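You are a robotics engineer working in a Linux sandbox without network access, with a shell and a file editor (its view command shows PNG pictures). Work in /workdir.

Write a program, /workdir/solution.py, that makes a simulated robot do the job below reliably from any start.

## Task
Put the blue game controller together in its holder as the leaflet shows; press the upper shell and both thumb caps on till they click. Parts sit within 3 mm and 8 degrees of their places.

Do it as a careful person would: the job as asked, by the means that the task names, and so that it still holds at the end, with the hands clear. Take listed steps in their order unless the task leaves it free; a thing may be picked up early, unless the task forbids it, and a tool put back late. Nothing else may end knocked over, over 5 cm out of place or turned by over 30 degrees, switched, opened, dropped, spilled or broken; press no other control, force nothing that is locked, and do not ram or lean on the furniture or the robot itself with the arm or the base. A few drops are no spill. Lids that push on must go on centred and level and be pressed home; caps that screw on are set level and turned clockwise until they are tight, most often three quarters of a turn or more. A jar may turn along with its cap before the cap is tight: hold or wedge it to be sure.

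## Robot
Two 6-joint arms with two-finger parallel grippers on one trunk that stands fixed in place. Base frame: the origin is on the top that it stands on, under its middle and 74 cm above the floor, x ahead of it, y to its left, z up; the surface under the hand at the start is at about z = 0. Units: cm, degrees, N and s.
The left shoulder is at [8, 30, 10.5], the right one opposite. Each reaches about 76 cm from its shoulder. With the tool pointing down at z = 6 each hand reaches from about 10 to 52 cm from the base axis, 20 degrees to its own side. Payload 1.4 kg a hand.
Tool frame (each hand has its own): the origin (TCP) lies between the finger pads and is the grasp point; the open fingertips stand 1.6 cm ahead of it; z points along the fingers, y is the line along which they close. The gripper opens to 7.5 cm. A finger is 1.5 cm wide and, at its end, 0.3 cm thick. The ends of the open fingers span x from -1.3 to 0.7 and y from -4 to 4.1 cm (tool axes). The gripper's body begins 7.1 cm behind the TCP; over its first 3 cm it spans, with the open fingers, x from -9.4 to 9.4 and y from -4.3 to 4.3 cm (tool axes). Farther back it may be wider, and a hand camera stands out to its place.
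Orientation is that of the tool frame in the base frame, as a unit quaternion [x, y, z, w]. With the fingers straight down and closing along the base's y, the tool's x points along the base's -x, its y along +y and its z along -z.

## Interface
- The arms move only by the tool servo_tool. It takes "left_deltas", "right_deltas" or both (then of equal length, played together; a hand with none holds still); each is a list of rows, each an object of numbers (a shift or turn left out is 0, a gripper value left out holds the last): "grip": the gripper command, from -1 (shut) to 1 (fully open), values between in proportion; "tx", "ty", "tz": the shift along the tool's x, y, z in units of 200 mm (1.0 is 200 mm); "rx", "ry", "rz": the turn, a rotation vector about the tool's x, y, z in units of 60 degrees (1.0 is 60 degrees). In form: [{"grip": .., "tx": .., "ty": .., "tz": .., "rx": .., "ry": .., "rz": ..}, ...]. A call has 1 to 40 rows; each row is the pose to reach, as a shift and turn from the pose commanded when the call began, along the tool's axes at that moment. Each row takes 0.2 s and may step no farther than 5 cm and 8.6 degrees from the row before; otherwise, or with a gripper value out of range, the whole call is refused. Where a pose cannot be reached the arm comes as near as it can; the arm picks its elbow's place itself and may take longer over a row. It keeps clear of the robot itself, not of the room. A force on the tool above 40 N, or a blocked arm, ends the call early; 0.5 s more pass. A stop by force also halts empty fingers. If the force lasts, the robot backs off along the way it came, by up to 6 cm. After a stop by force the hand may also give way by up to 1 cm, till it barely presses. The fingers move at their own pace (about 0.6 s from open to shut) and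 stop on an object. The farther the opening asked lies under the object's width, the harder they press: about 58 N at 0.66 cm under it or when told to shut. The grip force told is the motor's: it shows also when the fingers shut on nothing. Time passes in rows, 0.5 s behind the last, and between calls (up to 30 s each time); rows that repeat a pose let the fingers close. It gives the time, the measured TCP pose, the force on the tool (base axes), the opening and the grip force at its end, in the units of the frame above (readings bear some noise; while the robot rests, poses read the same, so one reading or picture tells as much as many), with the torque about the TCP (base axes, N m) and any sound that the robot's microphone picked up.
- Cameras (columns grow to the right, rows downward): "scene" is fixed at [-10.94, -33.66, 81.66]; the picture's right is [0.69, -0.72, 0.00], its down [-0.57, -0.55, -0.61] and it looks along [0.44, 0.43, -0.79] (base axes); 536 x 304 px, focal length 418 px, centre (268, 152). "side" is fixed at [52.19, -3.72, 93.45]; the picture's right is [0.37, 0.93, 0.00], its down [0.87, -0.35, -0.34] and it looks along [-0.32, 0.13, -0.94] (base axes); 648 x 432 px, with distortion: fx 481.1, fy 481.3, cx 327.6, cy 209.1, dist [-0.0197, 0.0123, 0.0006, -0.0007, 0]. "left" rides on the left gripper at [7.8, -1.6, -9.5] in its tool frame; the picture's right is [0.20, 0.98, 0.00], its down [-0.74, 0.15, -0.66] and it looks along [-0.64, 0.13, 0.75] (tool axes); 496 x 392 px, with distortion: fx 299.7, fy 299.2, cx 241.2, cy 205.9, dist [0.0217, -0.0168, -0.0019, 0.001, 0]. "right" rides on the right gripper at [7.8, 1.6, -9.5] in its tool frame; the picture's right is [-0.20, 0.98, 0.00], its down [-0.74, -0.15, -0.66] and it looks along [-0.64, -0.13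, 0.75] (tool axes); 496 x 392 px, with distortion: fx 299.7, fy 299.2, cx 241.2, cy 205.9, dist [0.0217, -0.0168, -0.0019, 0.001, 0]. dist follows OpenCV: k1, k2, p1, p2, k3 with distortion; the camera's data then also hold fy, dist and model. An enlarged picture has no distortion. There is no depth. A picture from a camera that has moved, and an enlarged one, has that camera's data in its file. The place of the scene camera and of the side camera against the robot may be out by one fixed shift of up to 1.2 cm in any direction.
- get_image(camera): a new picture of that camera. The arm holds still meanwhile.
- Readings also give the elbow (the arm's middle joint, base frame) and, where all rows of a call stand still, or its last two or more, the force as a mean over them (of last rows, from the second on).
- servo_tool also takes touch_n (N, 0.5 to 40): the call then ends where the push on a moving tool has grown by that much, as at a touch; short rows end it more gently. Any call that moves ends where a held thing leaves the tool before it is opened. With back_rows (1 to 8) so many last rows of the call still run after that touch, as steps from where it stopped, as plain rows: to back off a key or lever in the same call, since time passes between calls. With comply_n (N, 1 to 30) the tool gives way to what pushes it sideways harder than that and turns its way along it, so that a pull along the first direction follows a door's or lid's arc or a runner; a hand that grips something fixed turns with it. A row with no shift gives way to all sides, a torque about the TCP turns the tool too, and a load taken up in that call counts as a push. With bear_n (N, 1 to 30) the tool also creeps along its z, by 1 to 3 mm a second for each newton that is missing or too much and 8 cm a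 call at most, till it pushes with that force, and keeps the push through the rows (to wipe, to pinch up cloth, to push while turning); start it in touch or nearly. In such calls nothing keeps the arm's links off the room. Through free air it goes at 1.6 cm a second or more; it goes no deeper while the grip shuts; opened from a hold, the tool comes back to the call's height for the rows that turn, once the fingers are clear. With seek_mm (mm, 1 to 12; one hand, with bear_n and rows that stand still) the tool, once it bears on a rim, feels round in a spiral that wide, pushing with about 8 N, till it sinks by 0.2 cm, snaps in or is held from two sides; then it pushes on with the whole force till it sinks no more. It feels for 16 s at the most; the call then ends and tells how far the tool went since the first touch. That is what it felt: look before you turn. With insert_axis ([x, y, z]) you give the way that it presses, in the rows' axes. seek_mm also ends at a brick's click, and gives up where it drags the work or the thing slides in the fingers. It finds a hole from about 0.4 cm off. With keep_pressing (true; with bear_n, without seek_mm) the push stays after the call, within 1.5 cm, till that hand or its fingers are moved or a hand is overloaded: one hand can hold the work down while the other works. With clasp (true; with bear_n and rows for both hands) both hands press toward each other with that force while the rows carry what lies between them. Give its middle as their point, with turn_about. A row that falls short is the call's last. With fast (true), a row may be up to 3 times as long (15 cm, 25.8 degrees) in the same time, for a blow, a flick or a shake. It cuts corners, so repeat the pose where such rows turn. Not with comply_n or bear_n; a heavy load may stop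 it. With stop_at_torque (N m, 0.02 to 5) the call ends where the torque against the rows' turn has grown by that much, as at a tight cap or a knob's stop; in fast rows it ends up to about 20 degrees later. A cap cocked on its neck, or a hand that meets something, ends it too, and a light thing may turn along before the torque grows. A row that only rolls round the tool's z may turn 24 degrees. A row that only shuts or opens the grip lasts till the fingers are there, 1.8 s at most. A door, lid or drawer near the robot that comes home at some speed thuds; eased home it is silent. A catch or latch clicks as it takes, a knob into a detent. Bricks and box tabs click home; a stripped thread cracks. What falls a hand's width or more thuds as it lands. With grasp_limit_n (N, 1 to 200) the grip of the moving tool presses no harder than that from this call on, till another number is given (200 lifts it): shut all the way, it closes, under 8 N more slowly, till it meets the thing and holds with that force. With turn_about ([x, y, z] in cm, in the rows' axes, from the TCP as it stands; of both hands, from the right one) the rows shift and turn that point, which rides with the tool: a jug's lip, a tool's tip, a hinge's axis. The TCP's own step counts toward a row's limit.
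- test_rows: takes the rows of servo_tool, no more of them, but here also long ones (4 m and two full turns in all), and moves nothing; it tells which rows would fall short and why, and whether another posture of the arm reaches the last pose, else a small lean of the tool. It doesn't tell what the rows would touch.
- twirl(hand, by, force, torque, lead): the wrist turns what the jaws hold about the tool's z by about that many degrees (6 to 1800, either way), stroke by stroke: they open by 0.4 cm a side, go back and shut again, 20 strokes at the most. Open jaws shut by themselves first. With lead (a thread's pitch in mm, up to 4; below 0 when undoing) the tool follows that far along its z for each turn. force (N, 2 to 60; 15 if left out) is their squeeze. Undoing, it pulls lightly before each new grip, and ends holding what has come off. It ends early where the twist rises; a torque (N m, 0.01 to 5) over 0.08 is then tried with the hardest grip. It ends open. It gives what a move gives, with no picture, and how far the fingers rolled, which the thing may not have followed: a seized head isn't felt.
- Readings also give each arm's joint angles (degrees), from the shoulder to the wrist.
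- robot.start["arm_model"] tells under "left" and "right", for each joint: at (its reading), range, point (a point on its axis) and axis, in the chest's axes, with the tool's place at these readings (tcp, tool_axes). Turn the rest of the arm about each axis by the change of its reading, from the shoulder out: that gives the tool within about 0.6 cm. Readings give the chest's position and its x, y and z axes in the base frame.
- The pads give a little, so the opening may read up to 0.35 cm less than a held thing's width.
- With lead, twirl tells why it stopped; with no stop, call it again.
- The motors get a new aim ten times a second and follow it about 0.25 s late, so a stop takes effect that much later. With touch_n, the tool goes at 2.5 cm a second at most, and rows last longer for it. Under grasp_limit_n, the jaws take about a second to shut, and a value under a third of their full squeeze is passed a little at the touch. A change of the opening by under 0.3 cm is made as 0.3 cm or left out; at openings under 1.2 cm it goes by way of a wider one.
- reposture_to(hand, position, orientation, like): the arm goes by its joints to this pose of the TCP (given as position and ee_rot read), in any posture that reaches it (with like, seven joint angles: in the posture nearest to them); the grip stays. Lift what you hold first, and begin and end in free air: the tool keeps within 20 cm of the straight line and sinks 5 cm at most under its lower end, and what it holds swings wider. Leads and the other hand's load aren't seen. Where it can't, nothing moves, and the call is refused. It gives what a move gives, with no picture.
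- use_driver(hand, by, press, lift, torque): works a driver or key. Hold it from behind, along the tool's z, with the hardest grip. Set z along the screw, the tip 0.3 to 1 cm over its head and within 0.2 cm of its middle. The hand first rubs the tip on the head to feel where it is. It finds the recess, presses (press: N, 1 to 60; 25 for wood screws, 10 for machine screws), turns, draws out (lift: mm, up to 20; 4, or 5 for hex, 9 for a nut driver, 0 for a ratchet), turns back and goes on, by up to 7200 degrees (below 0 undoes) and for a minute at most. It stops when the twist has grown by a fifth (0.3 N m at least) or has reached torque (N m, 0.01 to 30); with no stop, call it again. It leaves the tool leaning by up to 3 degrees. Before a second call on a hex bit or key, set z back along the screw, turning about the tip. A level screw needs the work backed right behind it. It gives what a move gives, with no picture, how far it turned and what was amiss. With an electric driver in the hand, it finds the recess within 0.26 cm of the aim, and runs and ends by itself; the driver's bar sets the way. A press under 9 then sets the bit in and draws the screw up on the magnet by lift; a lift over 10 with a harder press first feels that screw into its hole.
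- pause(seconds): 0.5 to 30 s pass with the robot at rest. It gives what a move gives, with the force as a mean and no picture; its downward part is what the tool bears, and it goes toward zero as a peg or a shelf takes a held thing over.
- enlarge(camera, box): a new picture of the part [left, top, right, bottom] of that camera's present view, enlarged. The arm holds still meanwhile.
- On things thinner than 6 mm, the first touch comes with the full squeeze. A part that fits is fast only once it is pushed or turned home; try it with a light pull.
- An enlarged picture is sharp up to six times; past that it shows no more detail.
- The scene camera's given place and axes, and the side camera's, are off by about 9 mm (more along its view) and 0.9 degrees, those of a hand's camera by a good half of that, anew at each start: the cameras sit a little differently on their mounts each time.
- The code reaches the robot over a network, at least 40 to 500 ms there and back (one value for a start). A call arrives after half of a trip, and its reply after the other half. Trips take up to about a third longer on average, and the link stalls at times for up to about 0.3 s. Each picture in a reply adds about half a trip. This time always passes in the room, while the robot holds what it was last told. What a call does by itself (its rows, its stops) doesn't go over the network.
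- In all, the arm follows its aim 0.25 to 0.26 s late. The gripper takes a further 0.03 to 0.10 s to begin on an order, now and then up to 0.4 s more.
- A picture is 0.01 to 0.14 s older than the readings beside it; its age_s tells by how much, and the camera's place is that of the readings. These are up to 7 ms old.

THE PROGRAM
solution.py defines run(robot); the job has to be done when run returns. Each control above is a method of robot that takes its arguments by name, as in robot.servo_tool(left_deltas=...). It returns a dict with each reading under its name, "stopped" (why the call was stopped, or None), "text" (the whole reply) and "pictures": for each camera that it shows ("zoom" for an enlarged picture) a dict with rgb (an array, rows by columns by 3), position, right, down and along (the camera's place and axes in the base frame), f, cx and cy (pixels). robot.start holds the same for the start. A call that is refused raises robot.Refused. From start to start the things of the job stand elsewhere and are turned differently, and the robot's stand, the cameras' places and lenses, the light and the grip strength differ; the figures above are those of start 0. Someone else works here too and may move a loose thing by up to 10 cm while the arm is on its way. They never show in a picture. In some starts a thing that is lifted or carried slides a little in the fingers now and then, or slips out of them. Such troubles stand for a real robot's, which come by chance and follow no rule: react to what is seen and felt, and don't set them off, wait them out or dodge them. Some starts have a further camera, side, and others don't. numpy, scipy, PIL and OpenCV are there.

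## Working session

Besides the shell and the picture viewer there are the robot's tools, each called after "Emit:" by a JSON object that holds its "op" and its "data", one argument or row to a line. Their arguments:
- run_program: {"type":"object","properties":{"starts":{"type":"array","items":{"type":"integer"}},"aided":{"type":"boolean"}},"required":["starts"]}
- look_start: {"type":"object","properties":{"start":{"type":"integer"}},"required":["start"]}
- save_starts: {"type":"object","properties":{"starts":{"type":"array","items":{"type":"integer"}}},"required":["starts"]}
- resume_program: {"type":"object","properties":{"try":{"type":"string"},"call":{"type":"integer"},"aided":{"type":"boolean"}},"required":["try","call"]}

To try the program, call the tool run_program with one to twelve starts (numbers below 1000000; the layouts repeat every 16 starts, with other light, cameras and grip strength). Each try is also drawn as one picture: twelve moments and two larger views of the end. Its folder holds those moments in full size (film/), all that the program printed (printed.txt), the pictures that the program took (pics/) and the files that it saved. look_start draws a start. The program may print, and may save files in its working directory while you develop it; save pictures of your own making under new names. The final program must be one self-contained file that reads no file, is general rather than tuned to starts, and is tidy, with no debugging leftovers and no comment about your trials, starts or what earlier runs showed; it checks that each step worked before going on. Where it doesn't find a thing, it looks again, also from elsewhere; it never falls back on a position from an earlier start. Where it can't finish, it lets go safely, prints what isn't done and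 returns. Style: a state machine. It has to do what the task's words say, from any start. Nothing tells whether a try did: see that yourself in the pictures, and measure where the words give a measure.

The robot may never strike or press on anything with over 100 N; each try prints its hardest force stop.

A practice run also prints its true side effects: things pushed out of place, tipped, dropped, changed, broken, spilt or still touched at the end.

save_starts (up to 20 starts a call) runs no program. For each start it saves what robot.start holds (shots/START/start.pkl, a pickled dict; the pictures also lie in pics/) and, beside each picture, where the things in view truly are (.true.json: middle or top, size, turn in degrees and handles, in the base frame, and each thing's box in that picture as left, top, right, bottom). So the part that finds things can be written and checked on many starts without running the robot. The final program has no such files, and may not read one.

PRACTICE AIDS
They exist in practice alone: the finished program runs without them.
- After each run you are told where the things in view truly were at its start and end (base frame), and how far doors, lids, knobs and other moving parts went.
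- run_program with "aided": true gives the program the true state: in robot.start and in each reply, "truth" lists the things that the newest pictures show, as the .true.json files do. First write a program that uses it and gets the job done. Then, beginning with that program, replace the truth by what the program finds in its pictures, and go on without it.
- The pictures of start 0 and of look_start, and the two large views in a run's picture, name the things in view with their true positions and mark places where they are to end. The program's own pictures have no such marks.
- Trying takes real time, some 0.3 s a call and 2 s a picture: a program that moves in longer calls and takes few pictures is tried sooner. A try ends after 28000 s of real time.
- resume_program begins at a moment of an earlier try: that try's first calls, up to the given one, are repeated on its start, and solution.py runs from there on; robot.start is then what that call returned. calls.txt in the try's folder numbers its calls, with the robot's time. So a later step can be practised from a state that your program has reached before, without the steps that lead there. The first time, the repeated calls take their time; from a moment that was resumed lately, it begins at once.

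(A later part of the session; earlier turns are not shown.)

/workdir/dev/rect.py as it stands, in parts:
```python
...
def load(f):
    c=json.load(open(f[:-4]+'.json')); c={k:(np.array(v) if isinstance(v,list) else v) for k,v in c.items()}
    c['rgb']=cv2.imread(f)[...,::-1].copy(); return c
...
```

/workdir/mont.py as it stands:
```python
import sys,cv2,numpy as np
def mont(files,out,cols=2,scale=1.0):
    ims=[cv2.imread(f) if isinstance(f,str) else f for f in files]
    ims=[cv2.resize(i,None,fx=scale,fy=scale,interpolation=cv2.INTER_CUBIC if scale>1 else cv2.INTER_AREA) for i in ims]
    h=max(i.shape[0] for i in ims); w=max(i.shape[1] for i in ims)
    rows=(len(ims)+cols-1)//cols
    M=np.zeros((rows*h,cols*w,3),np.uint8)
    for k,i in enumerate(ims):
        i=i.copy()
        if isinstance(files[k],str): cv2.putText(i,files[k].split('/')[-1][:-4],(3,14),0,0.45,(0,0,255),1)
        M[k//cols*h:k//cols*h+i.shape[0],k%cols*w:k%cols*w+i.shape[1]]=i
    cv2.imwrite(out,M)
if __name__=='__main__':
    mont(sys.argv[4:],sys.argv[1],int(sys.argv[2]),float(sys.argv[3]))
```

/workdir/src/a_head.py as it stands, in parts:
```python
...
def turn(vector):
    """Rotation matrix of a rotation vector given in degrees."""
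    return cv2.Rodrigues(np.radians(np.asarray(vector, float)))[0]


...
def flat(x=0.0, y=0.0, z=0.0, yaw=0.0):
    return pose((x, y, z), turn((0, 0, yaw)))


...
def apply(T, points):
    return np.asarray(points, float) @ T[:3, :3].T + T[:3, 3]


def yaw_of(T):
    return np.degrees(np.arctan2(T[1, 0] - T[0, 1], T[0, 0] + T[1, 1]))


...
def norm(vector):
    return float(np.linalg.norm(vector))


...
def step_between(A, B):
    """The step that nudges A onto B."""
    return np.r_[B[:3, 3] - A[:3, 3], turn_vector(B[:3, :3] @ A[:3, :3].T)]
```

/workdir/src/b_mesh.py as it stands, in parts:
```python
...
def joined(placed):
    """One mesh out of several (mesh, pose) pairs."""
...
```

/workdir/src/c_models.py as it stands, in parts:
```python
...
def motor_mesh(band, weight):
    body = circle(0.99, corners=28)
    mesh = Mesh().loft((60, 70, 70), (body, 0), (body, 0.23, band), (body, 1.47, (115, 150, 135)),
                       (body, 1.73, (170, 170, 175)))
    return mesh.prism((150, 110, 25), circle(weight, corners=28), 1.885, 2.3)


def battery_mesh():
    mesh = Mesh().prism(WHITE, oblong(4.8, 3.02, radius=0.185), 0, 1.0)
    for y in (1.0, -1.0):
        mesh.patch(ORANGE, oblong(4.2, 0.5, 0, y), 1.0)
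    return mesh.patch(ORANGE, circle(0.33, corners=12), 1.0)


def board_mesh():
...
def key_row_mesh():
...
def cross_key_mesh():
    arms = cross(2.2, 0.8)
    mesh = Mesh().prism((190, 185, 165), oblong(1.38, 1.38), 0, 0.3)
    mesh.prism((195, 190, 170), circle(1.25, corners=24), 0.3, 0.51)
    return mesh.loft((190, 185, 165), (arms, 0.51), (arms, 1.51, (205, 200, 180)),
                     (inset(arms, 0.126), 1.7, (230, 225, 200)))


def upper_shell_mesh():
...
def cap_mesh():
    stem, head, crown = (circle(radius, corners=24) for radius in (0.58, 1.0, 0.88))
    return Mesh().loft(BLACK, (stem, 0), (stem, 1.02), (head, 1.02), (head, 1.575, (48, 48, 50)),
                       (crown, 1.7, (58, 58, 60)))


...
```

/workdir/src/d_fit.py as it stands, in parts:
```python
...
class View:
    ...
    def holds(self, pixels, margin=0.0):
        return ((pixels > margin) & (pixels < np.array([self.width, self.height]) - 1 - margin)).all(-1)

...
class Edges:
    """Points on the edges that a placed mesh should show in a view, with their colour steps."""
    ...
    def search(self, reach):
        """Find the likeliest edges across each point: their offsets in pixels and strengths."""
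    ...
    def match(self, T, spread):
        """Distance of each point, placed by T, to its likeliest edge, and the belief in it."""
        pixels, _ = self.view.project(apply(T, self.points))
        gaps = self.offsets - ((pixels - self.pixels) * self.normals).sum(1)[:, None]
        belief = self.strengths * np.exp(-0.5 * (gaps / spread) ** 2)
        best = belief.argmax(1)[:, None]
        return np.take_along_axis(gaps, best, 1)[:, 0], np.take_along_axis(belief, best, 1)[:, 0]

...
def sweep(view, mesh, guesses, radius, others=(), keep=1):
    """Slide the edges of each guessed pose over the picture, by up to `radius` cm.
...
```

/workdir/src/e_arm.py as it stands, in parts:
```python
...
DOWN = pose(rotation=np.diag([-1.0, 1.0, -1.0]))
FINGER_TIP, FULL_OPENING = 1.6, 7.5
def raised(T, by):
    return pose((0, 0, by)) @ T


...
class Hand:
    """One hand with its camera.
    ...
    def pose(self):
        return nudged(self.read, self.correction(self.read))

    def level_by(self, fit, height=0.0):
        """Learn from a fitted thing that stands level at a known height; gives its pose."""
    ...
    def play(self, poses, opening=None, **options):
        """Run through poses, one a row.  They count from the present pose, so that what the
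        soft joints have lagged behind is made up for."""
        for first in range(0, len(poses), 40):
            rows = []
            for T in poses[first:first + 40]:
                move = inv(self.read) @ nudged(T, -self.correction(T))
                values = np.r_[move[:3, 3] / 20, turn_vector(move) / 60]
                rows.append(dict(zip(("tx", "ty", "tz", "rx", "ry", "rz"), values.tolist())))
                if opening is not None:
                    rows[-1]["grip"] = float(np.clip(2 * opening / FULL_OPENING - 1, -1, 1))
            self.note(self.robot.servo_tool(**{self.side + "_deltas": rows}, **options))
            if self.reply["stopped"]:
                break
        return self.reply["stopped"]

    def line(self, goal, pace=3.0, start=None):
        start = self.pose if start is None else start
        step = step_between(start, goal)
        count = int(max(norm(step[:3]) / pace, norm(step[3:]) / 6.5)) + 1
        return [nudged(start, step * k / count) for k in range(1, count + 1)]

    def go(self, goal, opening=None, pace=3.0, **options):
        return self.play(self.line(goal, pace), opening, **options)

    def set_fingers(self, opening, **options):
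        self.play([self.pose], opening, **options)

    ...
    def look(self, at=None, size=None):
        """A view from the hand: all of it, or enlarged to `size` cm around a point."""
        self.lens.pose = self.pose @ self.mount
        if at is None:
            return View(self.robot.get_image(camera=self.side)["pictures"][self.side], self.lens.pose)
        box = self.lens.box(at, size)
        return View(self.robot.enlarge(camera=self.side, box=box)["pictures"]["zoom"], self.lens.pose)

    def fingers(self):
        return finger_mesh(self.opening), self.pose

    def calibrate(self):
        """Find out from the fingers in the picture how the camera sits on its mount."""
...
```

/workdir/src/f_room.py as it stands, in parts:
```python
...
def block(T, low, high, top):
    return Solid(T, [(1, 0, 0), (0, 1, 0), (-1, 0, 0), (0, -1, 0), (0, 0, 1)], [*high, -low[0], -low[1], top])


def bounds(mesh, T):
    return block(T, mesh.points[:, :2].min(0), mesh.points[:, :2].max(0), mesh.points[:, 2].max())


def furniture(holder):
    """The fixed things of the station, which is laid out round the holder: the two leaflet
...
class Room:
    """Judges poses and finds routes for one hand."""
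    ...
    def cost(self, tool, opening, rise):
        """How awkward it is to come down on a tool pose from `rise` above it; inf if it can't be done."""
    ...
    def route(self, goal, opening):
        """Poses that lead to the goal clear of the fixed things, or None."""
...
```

```bash
cd /workdir; python3 - <<'EOF'
p='/workdir/src/e_arm.py'
s=open(p).read()
s=s.replace('''        for first in range(0, len(poses), 40):
            rows = []
            for T in poses[first:first + 40]:
''','''        while poses:
            poses, rows = self.line(poses[0], pace=4.5) + poses[1:], []
            for T in poses[:40]:
''').replace('''            if self.reply["stopped"]:
                break
''','''            poses = [] if self.reply["stopped"] else poses[40:]
''').replace("norm(step[3:]) / 6.5)","norm(step[3:]) / 8.0)")
open(p,'w').write(s)
EOF
cat > src/g_parts.py <<'EOF'
# ---------------------------------------------------------------- the parts and how they are held

class Hold:
    """A way to hold a part: the tool's yaw against it, the width between the pads, the height
    of the fingertips above its underside and the middle of the pinch."""

    def __init__(self, yaw, width, tip, middle=(0.0, 0.0)):
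        self.yaw, self.width, self.tip, self.middle = yaw, width, tip, middle
        self.opening = min(width + 1.6, FULL_OPENING)

    def tool(self, lean=0.0):
        """The tool's pose in the part's frame; a lean points the fingers away from the camera."""
        tool = DOWN @ pose(rotation=turn((0, -lean, 0)))
        corners = apply(tool, [(0.7, 0, FINGER_TIP), (-0.44, 0, FINGER_TIP)])
        pinch = corners[:, 0].mean() + 0.1 - 0.011 * lean
        return flat(*self.middle, self.tip, self.yaw) @ pose((-pinch, 0, -corners[:, 2].min())) @ tool


class Part:
    """`period` is the turn after which it looks the same; `seat` is its place in the holder's
    frame, and `entry` the height above that at which it may first touch."""

    def __init__(self, name, mesh, period, holds, seat, entry, clicks=False):
        self.name, self.mesh, self.period, self.holds = name, mesh, period, holds
        self.seat, self.entry, self.clicks = seat, entry, clicks
        self.round = period < 90
        self.size = np.ptp(mesh.points, axis=0)
        self.pose = None

    def turned(self, T):
        """All the poses at which the part looks as it does at T."""
        return [T @ flat(yaw=yaw) for yaw in np.arange(0, 360, self.period)]


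def controller_parts():
    """The parts in the order of the leaflet."""
    def all_round(width, tip):
        return [Hold(yaw, width, tip) for yaw in (90, 60, 120, 30, 150)]

    board = flat(0, 1.83, POST_TOP)
    red, yellow, cap = motor_mesh((150, 45, 35), 0.84), motor_mesh((160, 130, 20), 0.595), cap_mesh()
    return [
        Part("red motor", red, 15, all_round(1.98, 1.1), flat(-5.92, -2.36, FLOOR), 0.62),
        Part("yellow motor", yellow, 15, all_round(1.98, 1.1), flat(5.92, -2.36, FLOOR), 0.62),
        Part("battery", battery_mesh(), 180, [Hold(90, 4.8, 0.45), Hold(0, 3.02, 0.45), Hold(180, 3.02, 0.45)],
             flat(0, 1.8, FLOOR), 0.35),
        Part("board", board_mesh(), 360, [Hold(yaw, 2.4, 0.22, (0, -0.8)) for yaw in (90, 270)], board, 0.6),
        Part("key row", key_row_mesh(), 180, [Hold(90, 4.35, 0.75)], board @ flat(0, 1.448, 0.255), 0.33),
        Part("cross key", cross_key_mesh(), 90, [Hold(90, 2.2, 0.8)], board @ flat(0, -0.8, 0.255), 0.33),
        Part("upper shell", upper_shell_mesh(), 360, [Hold(yaw, 5.59, 0.7, (0, 1.83)) for yaw in (0, 180)],
             flat(0, 0, RIM), 1.0, clicks=True),
        Part("left thumb cap", cap, 15, all_round(2.0, 0.75), board @ flat(-5, 0, 1.29), 0.8, clicks=True),
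        Part("right thumb cap", cap, 15, all_round(2.0, 0.75), board @ flat(5, 0, 1.29), 0.8, clicks=True),
    ]


EOF
cat > dev/exp1.py <<'EOF'
# experiment driver: truth stands in for the survey
import pickle, time
np.set_printoptions(precision=2,suppress=True,linewidth=200)
NAMES={'red motor':'red rumble motor','yellow motor':'yellow rumble motor','battery':'battery pack','board':'controller board','key row':'orange key row','cross key':'cross key','upper shell':'upper controller shell','left thumb cap':'thumb cap','right thumb cap':'thumb cap'}
N=[0]
def shot(tag,views,placed):
    ims=[]
    for v in views:
        im=np.clip(255*(np.maximum(v.rgb,0)/255)**0.8,0,255).astype('u1')[...,::-1].copy()
        for k,(mesh,T) in enumerate(placed):
            e=Edges(v,mesh,T,placed[:k]+placed[k+1:],spacing=5)
            if len(e):
                e.search(3); g,b=e.match(T,1.2)
                for p,bb in zip(e.pixels,b): im[int(round(p[1])),int(round(p[0]))]=(0,255,0) if bb>0.4 else (0,0,255)
        ims.append(cv2.resize(im,(496,392)))
    N[0]+=1; cv2.imwrite('%03d_%s.jpg'%(N[0],tag.replace(' ','_')),np.hstack(ims))
class Exp:
    def __init__(s,robot):
        s.robot=robot; s.L=Hand(robot,'left'); s.R=Hand(robot,'right'); s.parts=controller_parts()
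        tr=robot.start['truth']; s.tr=tr; s.log=[]
        X=[t for t in tr if t['name']=='lower controller shell'][0]['centre']
        s.holder=flat(X[0],X[1],0,-90); s.built=[]
        caps=[t for t in tr if t['name']=='thumb cap']
        for p in s.parts:
            t=caps.pop() if 'cap' in p.name else [t for t in tr if t['name']==NAMES[p.name]][0]
            p.pose=flat(*t['centre'][:2],0,t['yaw'])
        s.clutter=[block(flat(*t['centre'][:2],0,t['yaw']),-np.array(t['size'][:2])/2,np.array(t['size'][:2])/2,t['foot_top_z'][1]) for t in tr if t['name'] not in NAMES.values() and t['name']!='leaflet']
    def room(s,hand,part=None,loose=True):
        L=s.clutter+[bounds(p.mesh,p.pose) for p in s.parts if p is not part and p.pose is not None]
        return Room(hand,s.R if hand is s.L else s.L,furniture(s.holder),L if loose else [])
    def travel(s,hand,goal,opening=None):
        way=s.room(hand).route(goal,opening or hand.opening)
        st=hand.play(way,opening); st=st or hand.go(goal,opening)
        if st: print('stopped',st)
    def assembly(s): return [(PLATE,s.holder),(LOWER_SHELL,s.holder)]+[(m,s.holder@T) for m,T in s.built]
    def see_holder(s,hand):
        v=hand.look(); m=joined([(PLATE,np.eye(4)),(LOWER_SHELL,np.eye(4))]+s.built); o=[hand.fingers()]
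        T=sweep(v,m,[s.holder@flat(yaw=a) for a in (-4,0,4)],3,o)[0][1]
        F=Fit([v],m,T,(1,1,*hand.doubt,4),o,reach=12); F=Fit([v],m,T,(1,1,*hand.doubt,4),o,reach=4,start=F.pose)
        s.holder=hand.level_by(F); print('holder',round(F.score,2),s.holder[:3,3],round(yaw_of(s.holder),1),hand.error)
    def slack(s,hand,part,xy=1.0):
        big=part.size[0]>4 and part.size[1]>2
        return (xy,xy,hand.doubt[0],*(hand.doubt[1:] if big else (.1,.1)),0.01 if part.round else 5)
    def spot(s,hand,part,wide):
        o=[hand.fingers()]; mid=apply(part.pose,(0,0,part.size[2]/2))
        v=hand.look(mid,part.size[0]+(5 if wide else 1.5)); T=part.pose
        if wide: T=sweep(v,part.mesh,[T@flat(yaw=a) for a in ((0,) if part.round else (-5,0,5))],2.5,o)[0][1]
        T=flat(*T[:2,3],0,yaw_of(T))
        F=Fit([v],part.mesh,T,s.slack(hand,part),o,reach=12); F=Fit([v],part.mesh,T,s.slack(hand,part),o,reach=4,start=F.pose)
        shot(part.name+'_spot',[v],[(part.mesh,F.pose)]+o)
        part.pose=hand.level_by(F); print(' spot',round(F.score,2),part.pose[:3,3],round(yaw_of(part.pose),1),hand.error)
    def pick(s,hand,part,hold,lean=0):
        G=hold.tool(lean)
        s.travel(hand,raised(part.pose@G,6.5-hold.tip),hold.opening); s.spot(hand,part,True)
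        hand.go(raised(part.pose@G,part.size[2]+0.5-hold.tip)); s.spot(hand,part,False)
        hand.go(part.pose@G,pace=1.0); s.spot(hand,part,False)
        e=step_between(hand.pose,part.pose@G); print(' at grasp',e,hand.force)
        if norm(e[:3])>0.08: hand.go(part.pose@G); print(' again',step_between(hand.pose,part.pose@G))
        s.grip=inv(hand.pose)@part.pose
        hand.set_fingers(0,grasp_limit_n=30); print(' shut',hand.opening,hand.reply['left_grip_force'],hand.force)
        s.grip[1,3]=inv(G)[1,3]
        s.held(hand,part,G,[hand.look(apply(hand.pose@s.grip,(0,0,part.size[2]/2)),part.size[0]+1)],[])
        hand.go(raised(hand.pose,5.5))
    def held(s,hand,part,G,views,others):
        T=hand.pose@s.grip; sl=(.3,.3,.3,2,2,0.01 if part.round else 3); o=[hand.fingers()]+others
        F=Fit(views,part.mesh,T,sl,o,reach=10); F=Fit(views,part.mesh,T,sl,o,reach=3,start=F.pose)
        s.grip=inv(hand.pose)@F.pose
        print(' held',round(F.score,2),step_between(np.eye(4),G@s.grip),'w',hand.opening)
        return F
    def relative(s,hand,part,G,tag):
        mid=apply(hand.pose@s.grip,(0,0,part.size[2]/3))
        views=[hand.look(),hand.look(mid,min(part.size[0]+2.5,12))]
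        A=s.assembly(); mesh=joined([(PLATE,np.eye(4)),(LOWER_SHELL,np.eye(4))]+s.built)
        F0=s.held(hand,part,G,views[1:],A)
        o=[hand.fingers(),(part.mesh,F0.pose)]; sl=(1,1,*hand.doubt,3)
        F=Fit(views[:1],mesh,s.holder,sl,o,reach=12); F=Fit(views,mesh,s.holder,sl,o,reach=4,start=F.pose)
        shot(part.name+'_'+tag,views,[(mesh,F.pose)]+o)
        s.log.append(dict(part=part.name,tag=tag,views=[dict(rgb=v.rgb.astype('u1'),f=v.f,centre=v.centre,pose=v.pose) for v in views],holder=F.pose,held=F0.pose,tool=hand.pose,opening=hand.opening,built=[T for m,T in s.built]))
        s.holder=hand.level_by(F); s.rel=inv(s.holder)@hand.pose@s.grip
        e=step_between(part.seat,s.rel); print(' ',tag,round(F.score,2),e,'F',hand.force); return e
    def goal(s,hand,part,h):
        seat=s.holder@part.seat
        return raised(seat,h)@inv(s.grip)
    def do(s,part):
        hand=s.L; room=s.room(hand,part); free=s.room(hand,part,False); best=(np.inf,)
        for hold in part.holds:
            G=hold.tool(); c0=free.cost(s.holder@part.seat@G,hold.opening,2)
            for T in part.turned(part.pose):
                c=c0+room.cost(T@G,hold.opening,6.5-hold.tip)
                if c<best[0]: best=(c,hold,T)
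        print('==',part.name,best[0],round(time.time()-T0))
        if best[0]==np.inf: return False
        _,hold,part.pose=best; G=hold.tool()
        s.pick(hand,part,hold); part.pose=None
        s.travel(hand,raised(s.holder@part.seat@G,max(5.5-part.seat[2,3],part.entry+1.8)))
        s.relative(hand,part,G,'high')
        for k in range(3):
            hand.go(s.goal(hand,part,part.entry+0.3),pace=1.0)
            e=s.relative(hand,part,G,'low')
            if norm(e[:2])<0.04 and norm(e[3:])<0.7: break
        s.insert(hand,part,G)
        s.built.append((part.mesh,s.rel))
        hand.set_fingers(hold.width+0.6); hand.go(raised(hand.pose,1.5),pace=1); hand.go(raised(hand.pose,4))
        v=hand.look(apply(s.holder@part.seat,(0,0,0.5)),max(part.size[0]+2,7)); shot(part.name+'_after',[v],[])
        print(' truth',[(t['centre'],t['yaw'],t['tilt']) for t in hand.reply.get('truth',[]) if t['name']==NAMES[part.name]])
        return True
    def insert(s,hand,part,G):
        g=s.goal(hand,part,-0.15); st=hand.go(g,pace=0.3); print(' down',st,hand.pose[2,3]-g[2,3],hand.reply['text'][-200:] if 'ound' in hand.reply['text'] else '')
        e=s.relative(hand,part,G,'down')
        if e[2]>0.15 or part.clicks:
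            st=hand.play([hand.pose]*2,bear_n=25 if part.clicks else 8,seek_mm=3); print(' seek',st,hand.reply['text'][:300].replace('\n',' | '))
            e=s.relative(hand,part,G,'seek')
T0=time.time()
def run(robot):
    s=Exp(robot)
    try:
        print('cal',s.L.calibrate(),s.L.mount[:3,3])
        s.travel(s.L,pose(apply(s.holder,(0,1,10)))@DOWN); s.see_holder(s.L)
        for p in s.parts[:6]:
            if not s.do(p): break
    finally: pickle.dump(s.log,open('log.pkl','wb'))
EOF
cat > build.sh <<'EOF'
#!/bin/bash
# usage: build.sh [extra dev files]
cd /workdir; cat src/[a-z]_*.py "$@" > solution.py; python3 -m py_compile solution.py
EOF
chmod +x build.sh; ./build.sh dev/exp1.py
cat > dev/t7.py <<'EOF'
import pickle,json,time
exec(open('/workdir/solution.py').read())
S=pickle.load(open('shots/0/start.pkl','rb')); S['truth']=json.load(open('shots/0/pics/000_side.true.json'))['things']
class R: start=S
s=Exp(R); hand=s.L
for part in s.parts:
    t=time.time(); room=s.room(hand,part); free=s.room(hand,part,False)
    print(part.name,[(h.yaw,round(free.cost(s.holder@part.seat@h.tool(),h.opening,2),1)) for h in part.holds], np.array([room.cost(T@part.holds[0].tool(),part.holds[0].opening,5) for T in part.turned(part.pose)]).round(1),round(time.time()-t,2))
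t=time.time(); w=s.room(hand).route(flat(11.7,13.7,8,-70)@DOWN,4); print(len(w),time.time()-t)
for l in (0,15,30): print(l,apply(Hold(0,2,1).tool(l),[(0.7,0,1.6),(-.44,0,1.6)]).ravel())
EOF
python3 dev/t7.py
```

```text
red motor [(90, np.float64(0.1)), (60, np.float64(0.0)), (120, np.float64(0.4)), (30, np.float64(0.1)), (150, np.float64(0.9))] [1.7 inf inf inf inf inf inf inf inf 3.7 3.3 2.9 0.9 0.6 0.3 0.1 0.6 1.8 2.5 2.5 1.7 0.8 0.8 1.4] 0.05
yellow motor [(90, np.float64(0.3)), (60, np.float64(0.1)), (120, np.float64(0.8)), (30, np.float64(0.0)), (150, np.float64(1.5))] [ inf  inf  inf  inf  inf  inf  inf  inf  inf  inf  inf  inf  inf 12.8 17.8  8.3  1.1  0.   0.   0.1  0.2  0.3  0.6 10.1] 0.05
battery [(90, np.float64(0.2)), (0, np.float64(0.3)), (180, inf)] [1.6 inf] 0.01
board [(90, np.float64(0.2)), (270, inf)] [17.2] 0.01
key row [(90, np.float64(0.1))] [inf  0.] 0.01
cross key [(90, np.float64(0.2))] [inf inf inf inf] 0.01
upper shell [(0, np.float64(0.3)), (180, inf)] [inf] 0.01
left thumb cap [(90, np.float64(0.1)), (60, np.float64(0.0)), (120, np.float64(0.4)), (30, np.float64(0.1)), (150, np.float64(0.9))] [0.  0.1 0.1 0.3 0.5 0.7 1.1 1.5 inf inf inf inf inf inf inf inf 1.5 1.1 0.7 0.5 0.3 0.1 0.1 0. ] 0.05
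right thumb cap [(90, np.float64(0.2)), (60, np.float64(0.0)), (120, np.float64(0.6)), (30, np.float64(0.0)), (150, np.float64(1.3))] [ inf  inf  inf  inf  inf  inf  inf  inf  inf  9.6  9.4  inf  inf  inf  inf  inf  inf  inf 15.9  3.4  3.4  5.7  inf  inf] 0.04
13 0.01104736328125
0 [-0.67  0.    1.    0.47  0.    1.  ]
15 [-0.49  0.    1.    0.62  0.    1.3 ]
30 [-0.26  0.    1.    0.72  0.    1.57]
```

Emit:
{"op": "run_program", "data": {
  "starts": [0],
  "aided": true
}}

```text
start 0: the program ran to its end; ended at 145 s after 157 calls; force stops 0; side effects: none; picture: runs/008_start0/film.png
truly, at the start (base frame, cm): red rumble motor middle [34.8, 17.3, 1.2], turned -2.0 degrees; yellow rumble motor middle [11.7, 13.7, 1.2], turned -55.0 degrees; battery pack middle [35.9, 5.2, 0.6], turned -165.0 degrees; controller board middle [26.3, 35.8, 1.1], turned -5.0 degrees; cross key middle [44.2, -16.1, 0.9], turned -142.0 degrees; orange key row middle [17.3, 4.2, 0.9], turned 3.0 degrees; upper controller shell middle [23.8, -11.8, 1.0], turned -80.0 degrees; thumb cap middle [39.9, 20.4, 0.9], turned -136.0 degrees; thumb cap middle [30.4, 24.6, 0.9], turned -95.0 degrees; small board rest middle [36.5, 31.0, 0.7], turned -90.0 degrees; keypad board middle [37.0, -35.0, 2.4], turned -90.0 degrees; key switch middle [22.8, -30.5, 0.8], turned -90.0 degrees; key switch middle [23.2, -25.5, 0.8], turned -90.0 degrees; key switch middle [23.2, -35.5, 0.8], turned -90.0 degrees; leaflet middle [53.6, 12.0, 13.3], turned -90.0 degrees; lower controller shell middle [26.8, 12.0, 1.7], turned -90.0 degrees
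truly, at the end (base frame, cm): red rumble motor middle [19.0, 21.3, 2.0], turned 17.0 degrees; yellow rumble motor middle [24.6, 10.8, 2.8], turned -41.0 degrees; battery pack middle [25.5, 18.0, 2.2], turned -62.0 degrees; controller board middle [26.9, 35.7, 1.1], turned -7.0 degrees; cross key middle [44.2, -16.1, 0.9], turned -142.0 degrees; orange key row middle [27.3, 12.6, 2.9], turned 90.0 degrees; upper controller shell middle [23.8, -11.8, 1.0], turned -80.0 degrees; thumb cap middle [39.9, 20.4, 0.9], turned -136.0 degrees; thumb cap middle [30.4, 24.6, 0.9], turned -95.0 degrees; lower controller shell middle [24.0, 17.2, 2.2], turned -62.0 degrees; keypad board middle [37.0, -35.0, 2.4], turned -90.0 degrees; key switch middle [22.8, -30.5, 0.8], turned -90.0 degrees; key switch middle [23.2, -25.5, 0.8], turned -90.0 degrees; key switch middle [23.2, -35.5, 0.8], turned -90.0 degrees; thumb cap rest middle [39.0, -5.0, 0.7], turned -90.0 degrees; small board rest middle [36.5, 31.0, 0.7], turned -90.0 degrees
0.81  0.05  0.11] w 4.71
  down 0.47 [ 0.04  0.01  0.15  1.36  0.56 -0.28] F [ 0.  -0.5  0.1]
 truth [([28.3, 12.3, 1.9], -90.0, 8)]
== board 7.300630601721809 102
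stopped stopped in row 1 (left hand): the arm was blocked (forearm on something outside); the commanded pose is now the measured one
 spot 0.77 [26.27 35.32 -0.  ] -4.7 [ 0.25 -1.69 -3.02]
 spot 0.81 [26.26 35.43 -0.  ] -4.7 [ 0.33 -1.4  -3.12]
 spot 0.79 [26.27 35.4   0.  ] -4.8 [ 0.33 -1.43 -3.05]
 at grasp [-0.76  0.09 -1.1  -1.24  2.37  0.71] [ 0.2 -0.1 -1.1]
 again [-0.69  0.18 -0.71 -0.78  2.03  0.97]
 shut 0.09 0.0 [ 0.5  0.  -0.5]
 held 0.76 [ 0.11  0.22 -0.59 -0.45  1.2   0.14] w 0.09
 held 0.1 [  0.    -0.39  -0.71 -14.45  -4.69  -4.02] w 0.09
  high 0.36 [-0.08 -0.5   1.94 -9.88 -2.43 -2.  ] F [-1.7  0.4 -0.5]
 held 0.11 [ -0.16  -0.56  -1.01 -25.34  -9.05  -8.54] w 0.09
  low 0.47 [-0.24 -0.04  0.7  -7.47 -4.49 -6.66] F [ 1.8 -0.5  0.3]
 held 0.16 [ -0.18  -0.16  -2.19 -35.3  -13.66 -15.79] w 0.09
  low 0.38 [ -0.22   0.55  -0.1  -10.33  -2.68  -7.06] F [-1.1  1.1 -0.7]
 held 0.07 [ -0.14  -0.51  -1.41 -28.45 -13.36 -17.81] w 0.09
  low 0.31 [ 0.34 -0.86  1.14  6.55  3.15 -2.19] F [-1.4  4.  -1. ]
 down None 0.08514666308273355 
 held 0.16 [ -0.3   -0.28  -2.1  -30.21 -17.17 -22.07] w 0.09
  down 0.31 [-0.33  0.56 -0.29 -1.2  -2.87 -5.14] F [-1.9  0.5  1.9]
 truth [([26.9, 35.7, 1.1], -7.0, 0)]
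== key row 0.17965233314209414 129
 spot 0.33 [18.91  4.68 -0.  ] 179.9 [-0.16  5.56 -8.3 ]
 spot 0.19 [19.1   4.61 -0.  ] 179.3 [ 0.44  5.57 -8.25]
 spot 0.22 [19.45  4.49 -0.  ] 178.8 [ 0.55  5.6  -8.19]
 at grasp [ 0.47 -0.03 -1.4  -0.3   0.4  -0.81] [ 0.  -3.4  9.5]
 again [ 0.44 -0.04 -1.36 -0.04  0.11 -0.29]
 shut 4.32 27.5 [-1.6 -2.3 13.5]
 held 0.19 [-0.17 -0.23 -0.41  7.32  7.88  3.44] w 4.32
 held 0.45 [-0.07 -0.16 -0.67  4.16  2.2   0.55] w 4.26
  high 0.12 [-0.26  0.14  2.18 -0.38  1.69  2.6 ] F [-0.4 -0.8  0.1]
 held 0.41 [-0.13 -0.13 -0.73  3.76  4.07  1.75] w 4.26
  low 0.11 [-0.36  0.06  0.45 -0.45  2.2   1.93] F [ 3.7 -1.9  1.8]
 held 0.4 [-0.14 -0.11 -0.75  3.76  4.41  1.99] w 4.26
  low 0.11 [-0.1  -0.18  0.54 -0.9   0.56 -0.25] F [0.  0.8 1.3]
 held 0.41 [-0.14 -0.12 -0.74  3.73  4.45  1.99] w 4.26
  low 0.11 [-0.13 -0.2   0.67 -0.58 -0.09 -0.3 ] F [ 2.5 -1.   1.3]
 down None 0.22862436616968118 
 held 0.39 [-0.13 -0.1  -0.76  3.68  3.96  1.73] w 4.26
  down 0.11 [0.05 0.02 0.08 0.37 0.12 0.53] F [-0.7  0.5  0.8]
 truth [([27.3, 12.6, 2.9], 90.0, 105)]
== cross key inf 160
```

```bash
cd /workdir; head -75 runs/008_start0/printed.txt; ls runs/008_start0 | head -80 | tr '\n' ' '
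```

```text
cal True [ 8.53 -1.36 -9.5 ]
holder 0.75 [26.89 12.54 -0.  ] -89.6 [ 0.08 -0.56 -2.5 ]
== red motor 0.058297218633874694 3
 spot 0.65 [34.89 17.86  0.  ] -107.0 [-0.03 -0.54 -2.36]
 spot 0.51 [34.88 17.82 -0.  ] -107.0 [-0.02 -0.34 -2.1 ]
 spot 0.41 [34.93 17.78 -0.  ] -107.0 [ 0.07 -0.15 -1.89]
 at grasp [-0.04 -0.08 -0.09 -0.39 -0.03 -0.23] [-0.2 -0.4  0.5]
 again [-0.07 -0.04 -0.06 -0.13 -0.02 -0.22]
 shut 1.89 27.9 [-0.9 -0.2  0.4]
 held 0.44 [-0.01  0.02  0.13  0.7   0.12 -0.22] w 1.89
 held 0.48 [ 0.    0.08  0.09  1.73 -0.04 -0.22] w 1.89
  high 0.69 [ 0.04 -0.07  4.66  2.15 -0.72 -0.55] F [ 1.2 -1.8  1.4]
 held 0.42 [ 0.    0.04  0.11  1.08 -0.15 -0.22] w 1.89
  low 0.64 [-0.04  0.    1.08 -0.4  -0.13 -0.08] F [-0.4  0.2 -0.2]
 held 0.42 [ 0.    0.04  0.11  1.03 -0.19 -0.23] w 1.89
  low 0.64 [-0.02  0.01  0.98 -0.46 -0.18  0.06] F [ 0.8 -0.6  0.8]
 down None 0.12864035421580278 
 held 0.54 [-0.    0.02  0.11  0.38 -0.01 -0.22] w 1.89
  down 0.63 [ 0.   -0.02  0.02 -0.76  0.13  0.09] F [-0.1  0.3  2.9]
 truth [([24.3, 18.3, 3.1], 13.0, 8)]
== yellow motor 0.006733764758741536 26
 spot 0.6 [12.49 14.66  0.  ] -100.0 [-0.25 -0.63 -2.32]
 spot 0.5 [12.55 14.67  0.  ] -100.0 [-0.18 -0.48 -1.88]
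 spot 0.41 [12.54 14.6   0.  ] -100.0 [-0.09 -0.34 -1.58]
 at grasp [ 0.02 -0.14 -0.04  0.06  0.1   0.21] [-1.9  2.3 -0.3]
 again [ 0.05 -0.16  0.01 -0.26  0.04  0.12]
 shut 1.89 27.8 [-0.1  0.  -0.7]
 held 0.45 [ 0.03  0.04  0.    0.6  -0.71  0.12] w 1.89
 held 0.34 [ 0.05  0.06 -0.    1.2  -1.1   0.12] w 1.89
  high 0.36 [ 0.49 -0.34  4.38  6.39 -1.61  1.72] F [1.7 0.1 0.5]
 held 0.43 [ 0.04  0.05  0.    0.77 -0.78  0.12] w 1.89
  low 0.35 [-0.1   0.1   1.52 -3.24 -1.46 -1.28] F [-2.3  3.2  0.3]
 held 0.43 [ 0.03  0.05 -0.    0.84 -0.69  0.12] w 1.89
  low 0.39 [-0.11  0.15  1.5   0.66 -2.28  0.72] F [ 2.6 -1.4  4.2]
 held 0.43 [ 0.03  0.05  0.    0.84 -0.69  0.12] w 1.89
  low 0.41 [-0.1   0.13  1.6   0.87 -1.11 -0.42] F [0.5 2.1 6.4]
 down None 1.6411001756109522 
 held 0.47 [ 0.11  0.06  0.05  2.02 -4.34  0.1 ] w 1.89
  down 0.41 [-0.1   0.12  1.61  1.6  -3.77 -0.24] F [ 1.4 -0.3 15.6]
 seek None clock: 62.1 | left_position: [25.12, 6.85, 4.97] | left_ee_rot: [0.507, 0.858, 0.032, -0.077] | left_ft_force: [0.4, -3.9, 10.1] | left_mean force: [0.22, -0.22, 10.07] | left_ft_torque: [-0.03, -0.14, 0.04] | left_width: 1.89 | left_grip_force: 28.0 | left_joint angles: [51.9, 26.7, 0.0, 91.2, 71.7, 90.1, -9.3] | le
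 held 0.45 [ 0.11  0.09  0.1   3.12 -4.88  0.13] w 1.89
  seek 0.4 [-0.17  0.03  1.65  0.09 -3.79 -1.31] F [ 0.4 -3.9 10.1]
 truth [([23.9, 6.4, 3.2], -59.0, 27)]
== battery 1.7311079951008037 76
 spot 0.82 [36.38  6.07  0.  ] -165.0 [-0.24  0.06 -2.78]
 spot 0.66 [36.28  5.96  0.  ] -164.9 [-0.17 -0.04 -1.98]
 spot 0.64 [36.26  5.82  0.  ] -165.0 [-0.15 -0.01 -2.06]
 at grasp [ 0.01 -0.19 -0.28 -0.37 -0.02 -0.15] [ 2.1 -1.8  1.6]
 again [ 0.02 -0.18 -0.26  0.09  0.21  0.01]
 shut 4.71 28.4 [ 1.3 -1.6  0.2]
 held 0.64 [-0.02 -0.02 -0.23 -0.63  0.19  0.18] w 4.71
 held 0.69 [-0.01 -0.02 -0.23 -0.58  0.14  0.18] w 4.71
  high 0.49 [ 0.25  0.61  3.82  0.8   0.04 -0.97] F [ 4.4 -1.   0.2]
 held 0.7 [-0.01 -0.02 -0.24 -0.71  0.24  0.22] w 4.71
  low 0.48 [ 0.    0.05  0.92  0.31 -0.04 -0.04] F [-0.1  0.2  0.6]
 held 0.7 [-0.01 -0.02 -0.23 -0.72  0.27  0.25] w 4.71
  low 0.48 [ 0.02 -0.02  0.59 -0.29  0.18 -0.  ] F [ 1.1 -1.3  0.2]
 down None 0.1689047055195929 
 held 0.7 [-0.01 -0.05 -0.21 -0.81  0.05  0.11] w 4.71
  down 0.47 [ 0.04  0.01  0.15  1.36  0.56 -0.28] F [ 0.  -0.5  0.1]
 truth [([28.3, 12.3, 1.9], -90.0, 8)]
== board 7.300630601721809 102
stopped stopped in row 1 (left hand): the arm was blocked (forearm on something outside); the commanded pose is now the measured one
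 spot 0.77 [26.27 35.32 -0.  ] -4.7 [ 0.25 -1.69 -3.02]
 spot 0.81 [26.26 35.43 -0.  ] -4.7 [ 0.33 -1.4  -3.12]
 spot 0.79 [26.27 35.4   0.  ] -4.8 [ 0.33 -1.43 -3.05]
 at grasp [-0.76  0.09 -1.1  -1.24  2.37  0.71] [ 0.2 -0.1 -1.1]
 again [-0.69  0.18 -0.71 -0.78  2.03  0.97]
 shut 0.09 0.0 [ 0.5  0.  -0.5]
 held 0.76 [ 0.11  0.22 -0.59 -0.45  1.2   0.14] w 0.09
 held 0.1 [  0.    -0.39  -0.71 -14.45  -4.69  -4.02] w 0.09
  high 0.36 [-0.08 -0.5   1.94 -9.88 -2.43 -2.  ] F [-1.7  0.4 -0.5]
 held 0.11 [ -0.16  -0.56  -1.01 -25.34  -9.05  -8.54] w 0.09
  low 0.47 [-0.24 -0.04  0.7  -7.47 -4.49 -6.66] F [ 1.8 -0.5  0.3]
 held 0.16 [ -0.18  -0.16  -2.19 -35.3  -13.66 -15.79] w 0.09
001_red_motor_spot.jpg 002_red_motor_spot.jpg 003_red_motor_spot.jpg 004_red_motor_high.jpg 005_red_motor_low.jpg 006_red_motor_low.jpg 007_red_motor_down.jpg 008_red_motor_after.jpg 009_yellow_motor_spot.jpg 010_yellow_motor_spot.jpg 011_yellow_motor_spot.jpg 012_yellow_motor_high.jpg 013_yellow_motor_low.jpg 014_yellow_motor_low.jpg 015_yellow_motor_low.jpg 016_yellow_motor_down.jpg 017_yellow_motor_seek.jpg 018_yellow_motor_after.jpg 019_battery_spot.jpg 020_battery_spot.jpg 021_battery_spot.jpg 022_battery_high.jpg 023_battery_low.jpg 024_battery_low.jpg 025_battery_down.jpg 026_battery_after.jpg 027_board_spot.jpg 028_board_spot.jpg 029_board_spot.jpg 030_board_high.jpg 031_board_low.jpg 032_board_low.jpg 033_board_low.jpg 034_board_down.jpg 035_board_after.jpg 036_key_row_spot.jpg 037_key_row_spot.jpg 038_key_row_spot.jpg 039_key_row_high.jpg 040_key_row_low.jpg 041_key_row_low.jpg 042_key_row_low.jpg 043_key_row_down.jpg 044_key_row_after.jpg calls.txt film film.png log.pkl pics printed.txt solution.py 
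```

View /workdir/runs/008_start0/film.png

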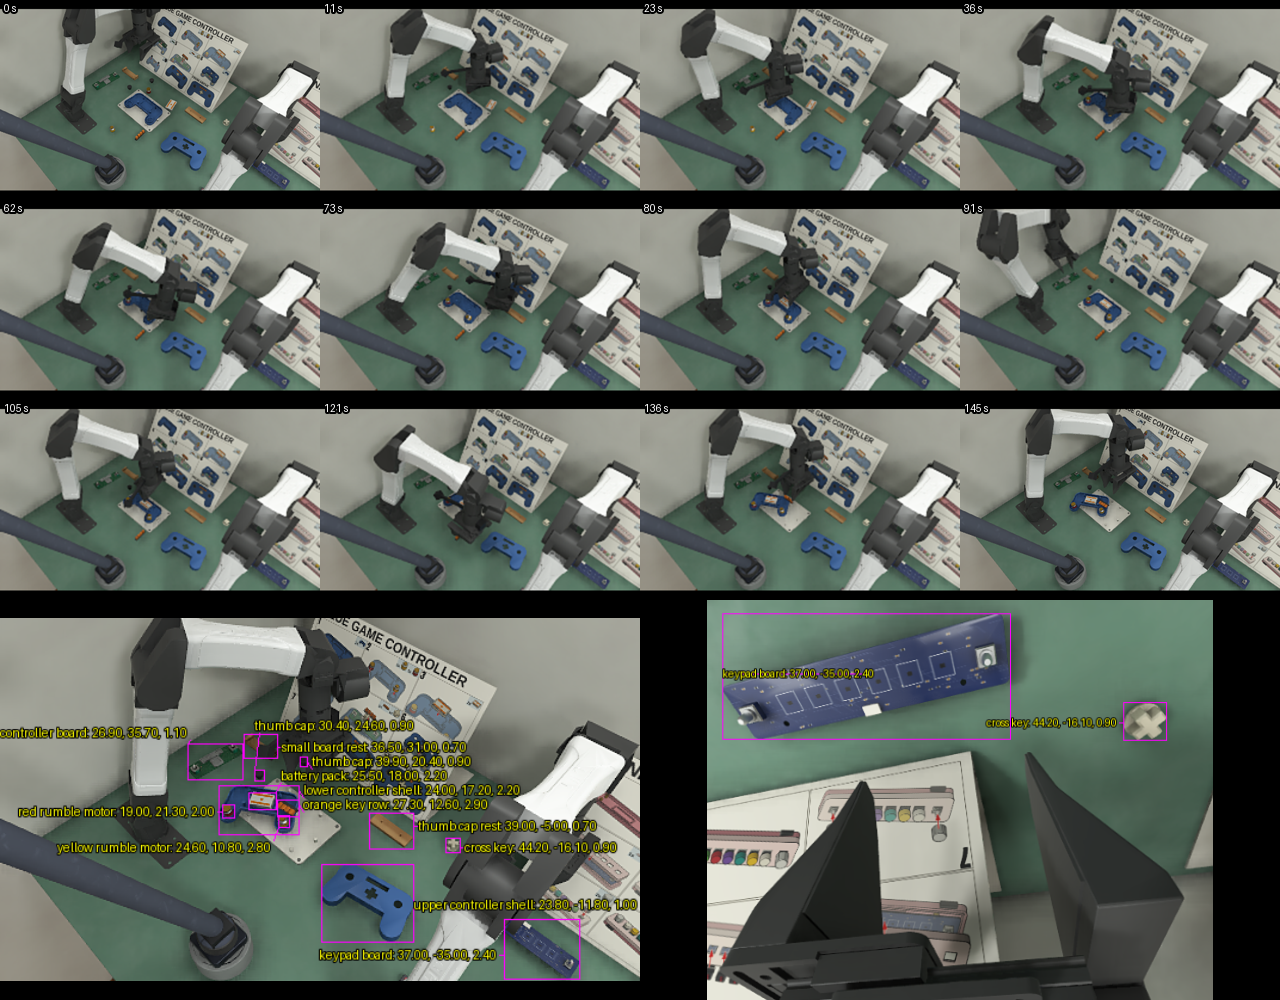

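```bash
cd /workdir/runs/008_start0; python3 ../../mont.py /tmp/m.png 2 0.75 003_* 006_* 007_* 008_* 012_* 018_*; sed -n 1,40p calls.txt | cut -c1-200
```

```text
1 0.1 s get_image
2 0.2 s enlarge
3 2.3 s servo_tool
4 3.1 s servo_tool
5 3.1 s get_image
6 5.8 s servo_tool
7 6.6 s servo_tool
8 6.6 s enlarge
9 7.7 s servo_tool
10 7.8 s enlarge
11 8.9 s servo_tool
12 9.0 s enlarge
13 9.9 s servo_tool
14 11.4 s servo_tool
15 11.5 s enlarge
16 12.6 s servo_tool
17 14.0 s servo_tool
18 14.8 s servo_tool
19 14.8 s get_image
20 14.9 s enlarge
21 16.9 s servo_tool
22 17.0 s get_image
23 17.1 s enlarge
24 18.5 s servo_tool
25 18.6 s get_image
26 18.7 s enlarge
27 20.7 s servo_tool
28 20.7 s get_image
29 20.8 s enlarge
30 23.2 s servo_tool
31 24.2 s servo_tool
32 25.2 s servo_tool
33 25.2 s enlarge
34 27.3 s servo_tool
35 28.1 s servo_tool
36 28.1 s enlarge
37 29.2 s servo_tool
38 29.3 s enlarge
39 30.4 s servo_tool
40 30.4 s enlarge
```

View /tmp/m.png

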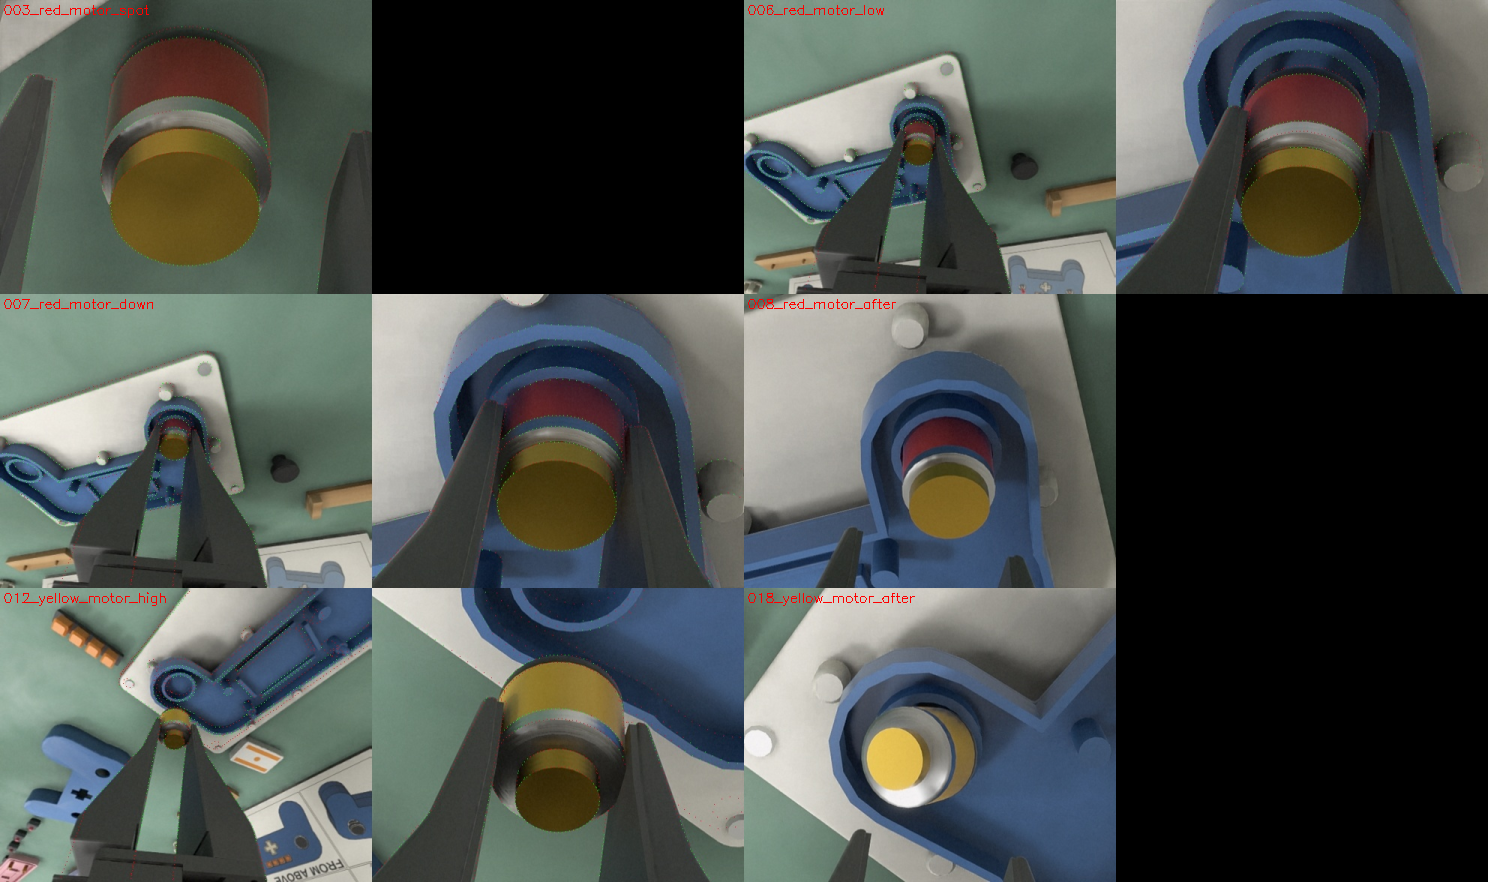

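```bash
cd /workdir; cat > dev/exp2.py <<'EOF'
np.set_printoptions(precision=2,suppress=True,linewidth=200)
def run(robot):
    r=robot.servo_tool(left_deltas=[{}]); print(r['text'])
    def snap(n):
        p=robot.enlarge(camera='left',box=[160,90,310,210]); cv2.imwrite(n+'.jpg',p['pictures']['zoom']['rgb'][...,::-1])
        print(n,[(t['name'],t['centre'],t['tilt']) for t in p.get('truth',[]) if 'motor' in t['name'] or 'lower' in t['name']])
    snap('a')
    r=robot.servo_tool(left_deltas=[{'grip':2*2.58/7.5-1}]); print(r['left_width'],r['left_position'],r['left_ft_force'],r['left_grip_force']); snap('b')
    for k in range(4):
        r=robot.servo_tool(left_deltas=[{'tz':-0.4/20}]); print(r['left_width'],r['left_position'],r['left_ft_force'],r['left_grip_force']); snap('c%d'%k)
EOF
./build.sh dev/exp2.py
```

```text
(no output)
```

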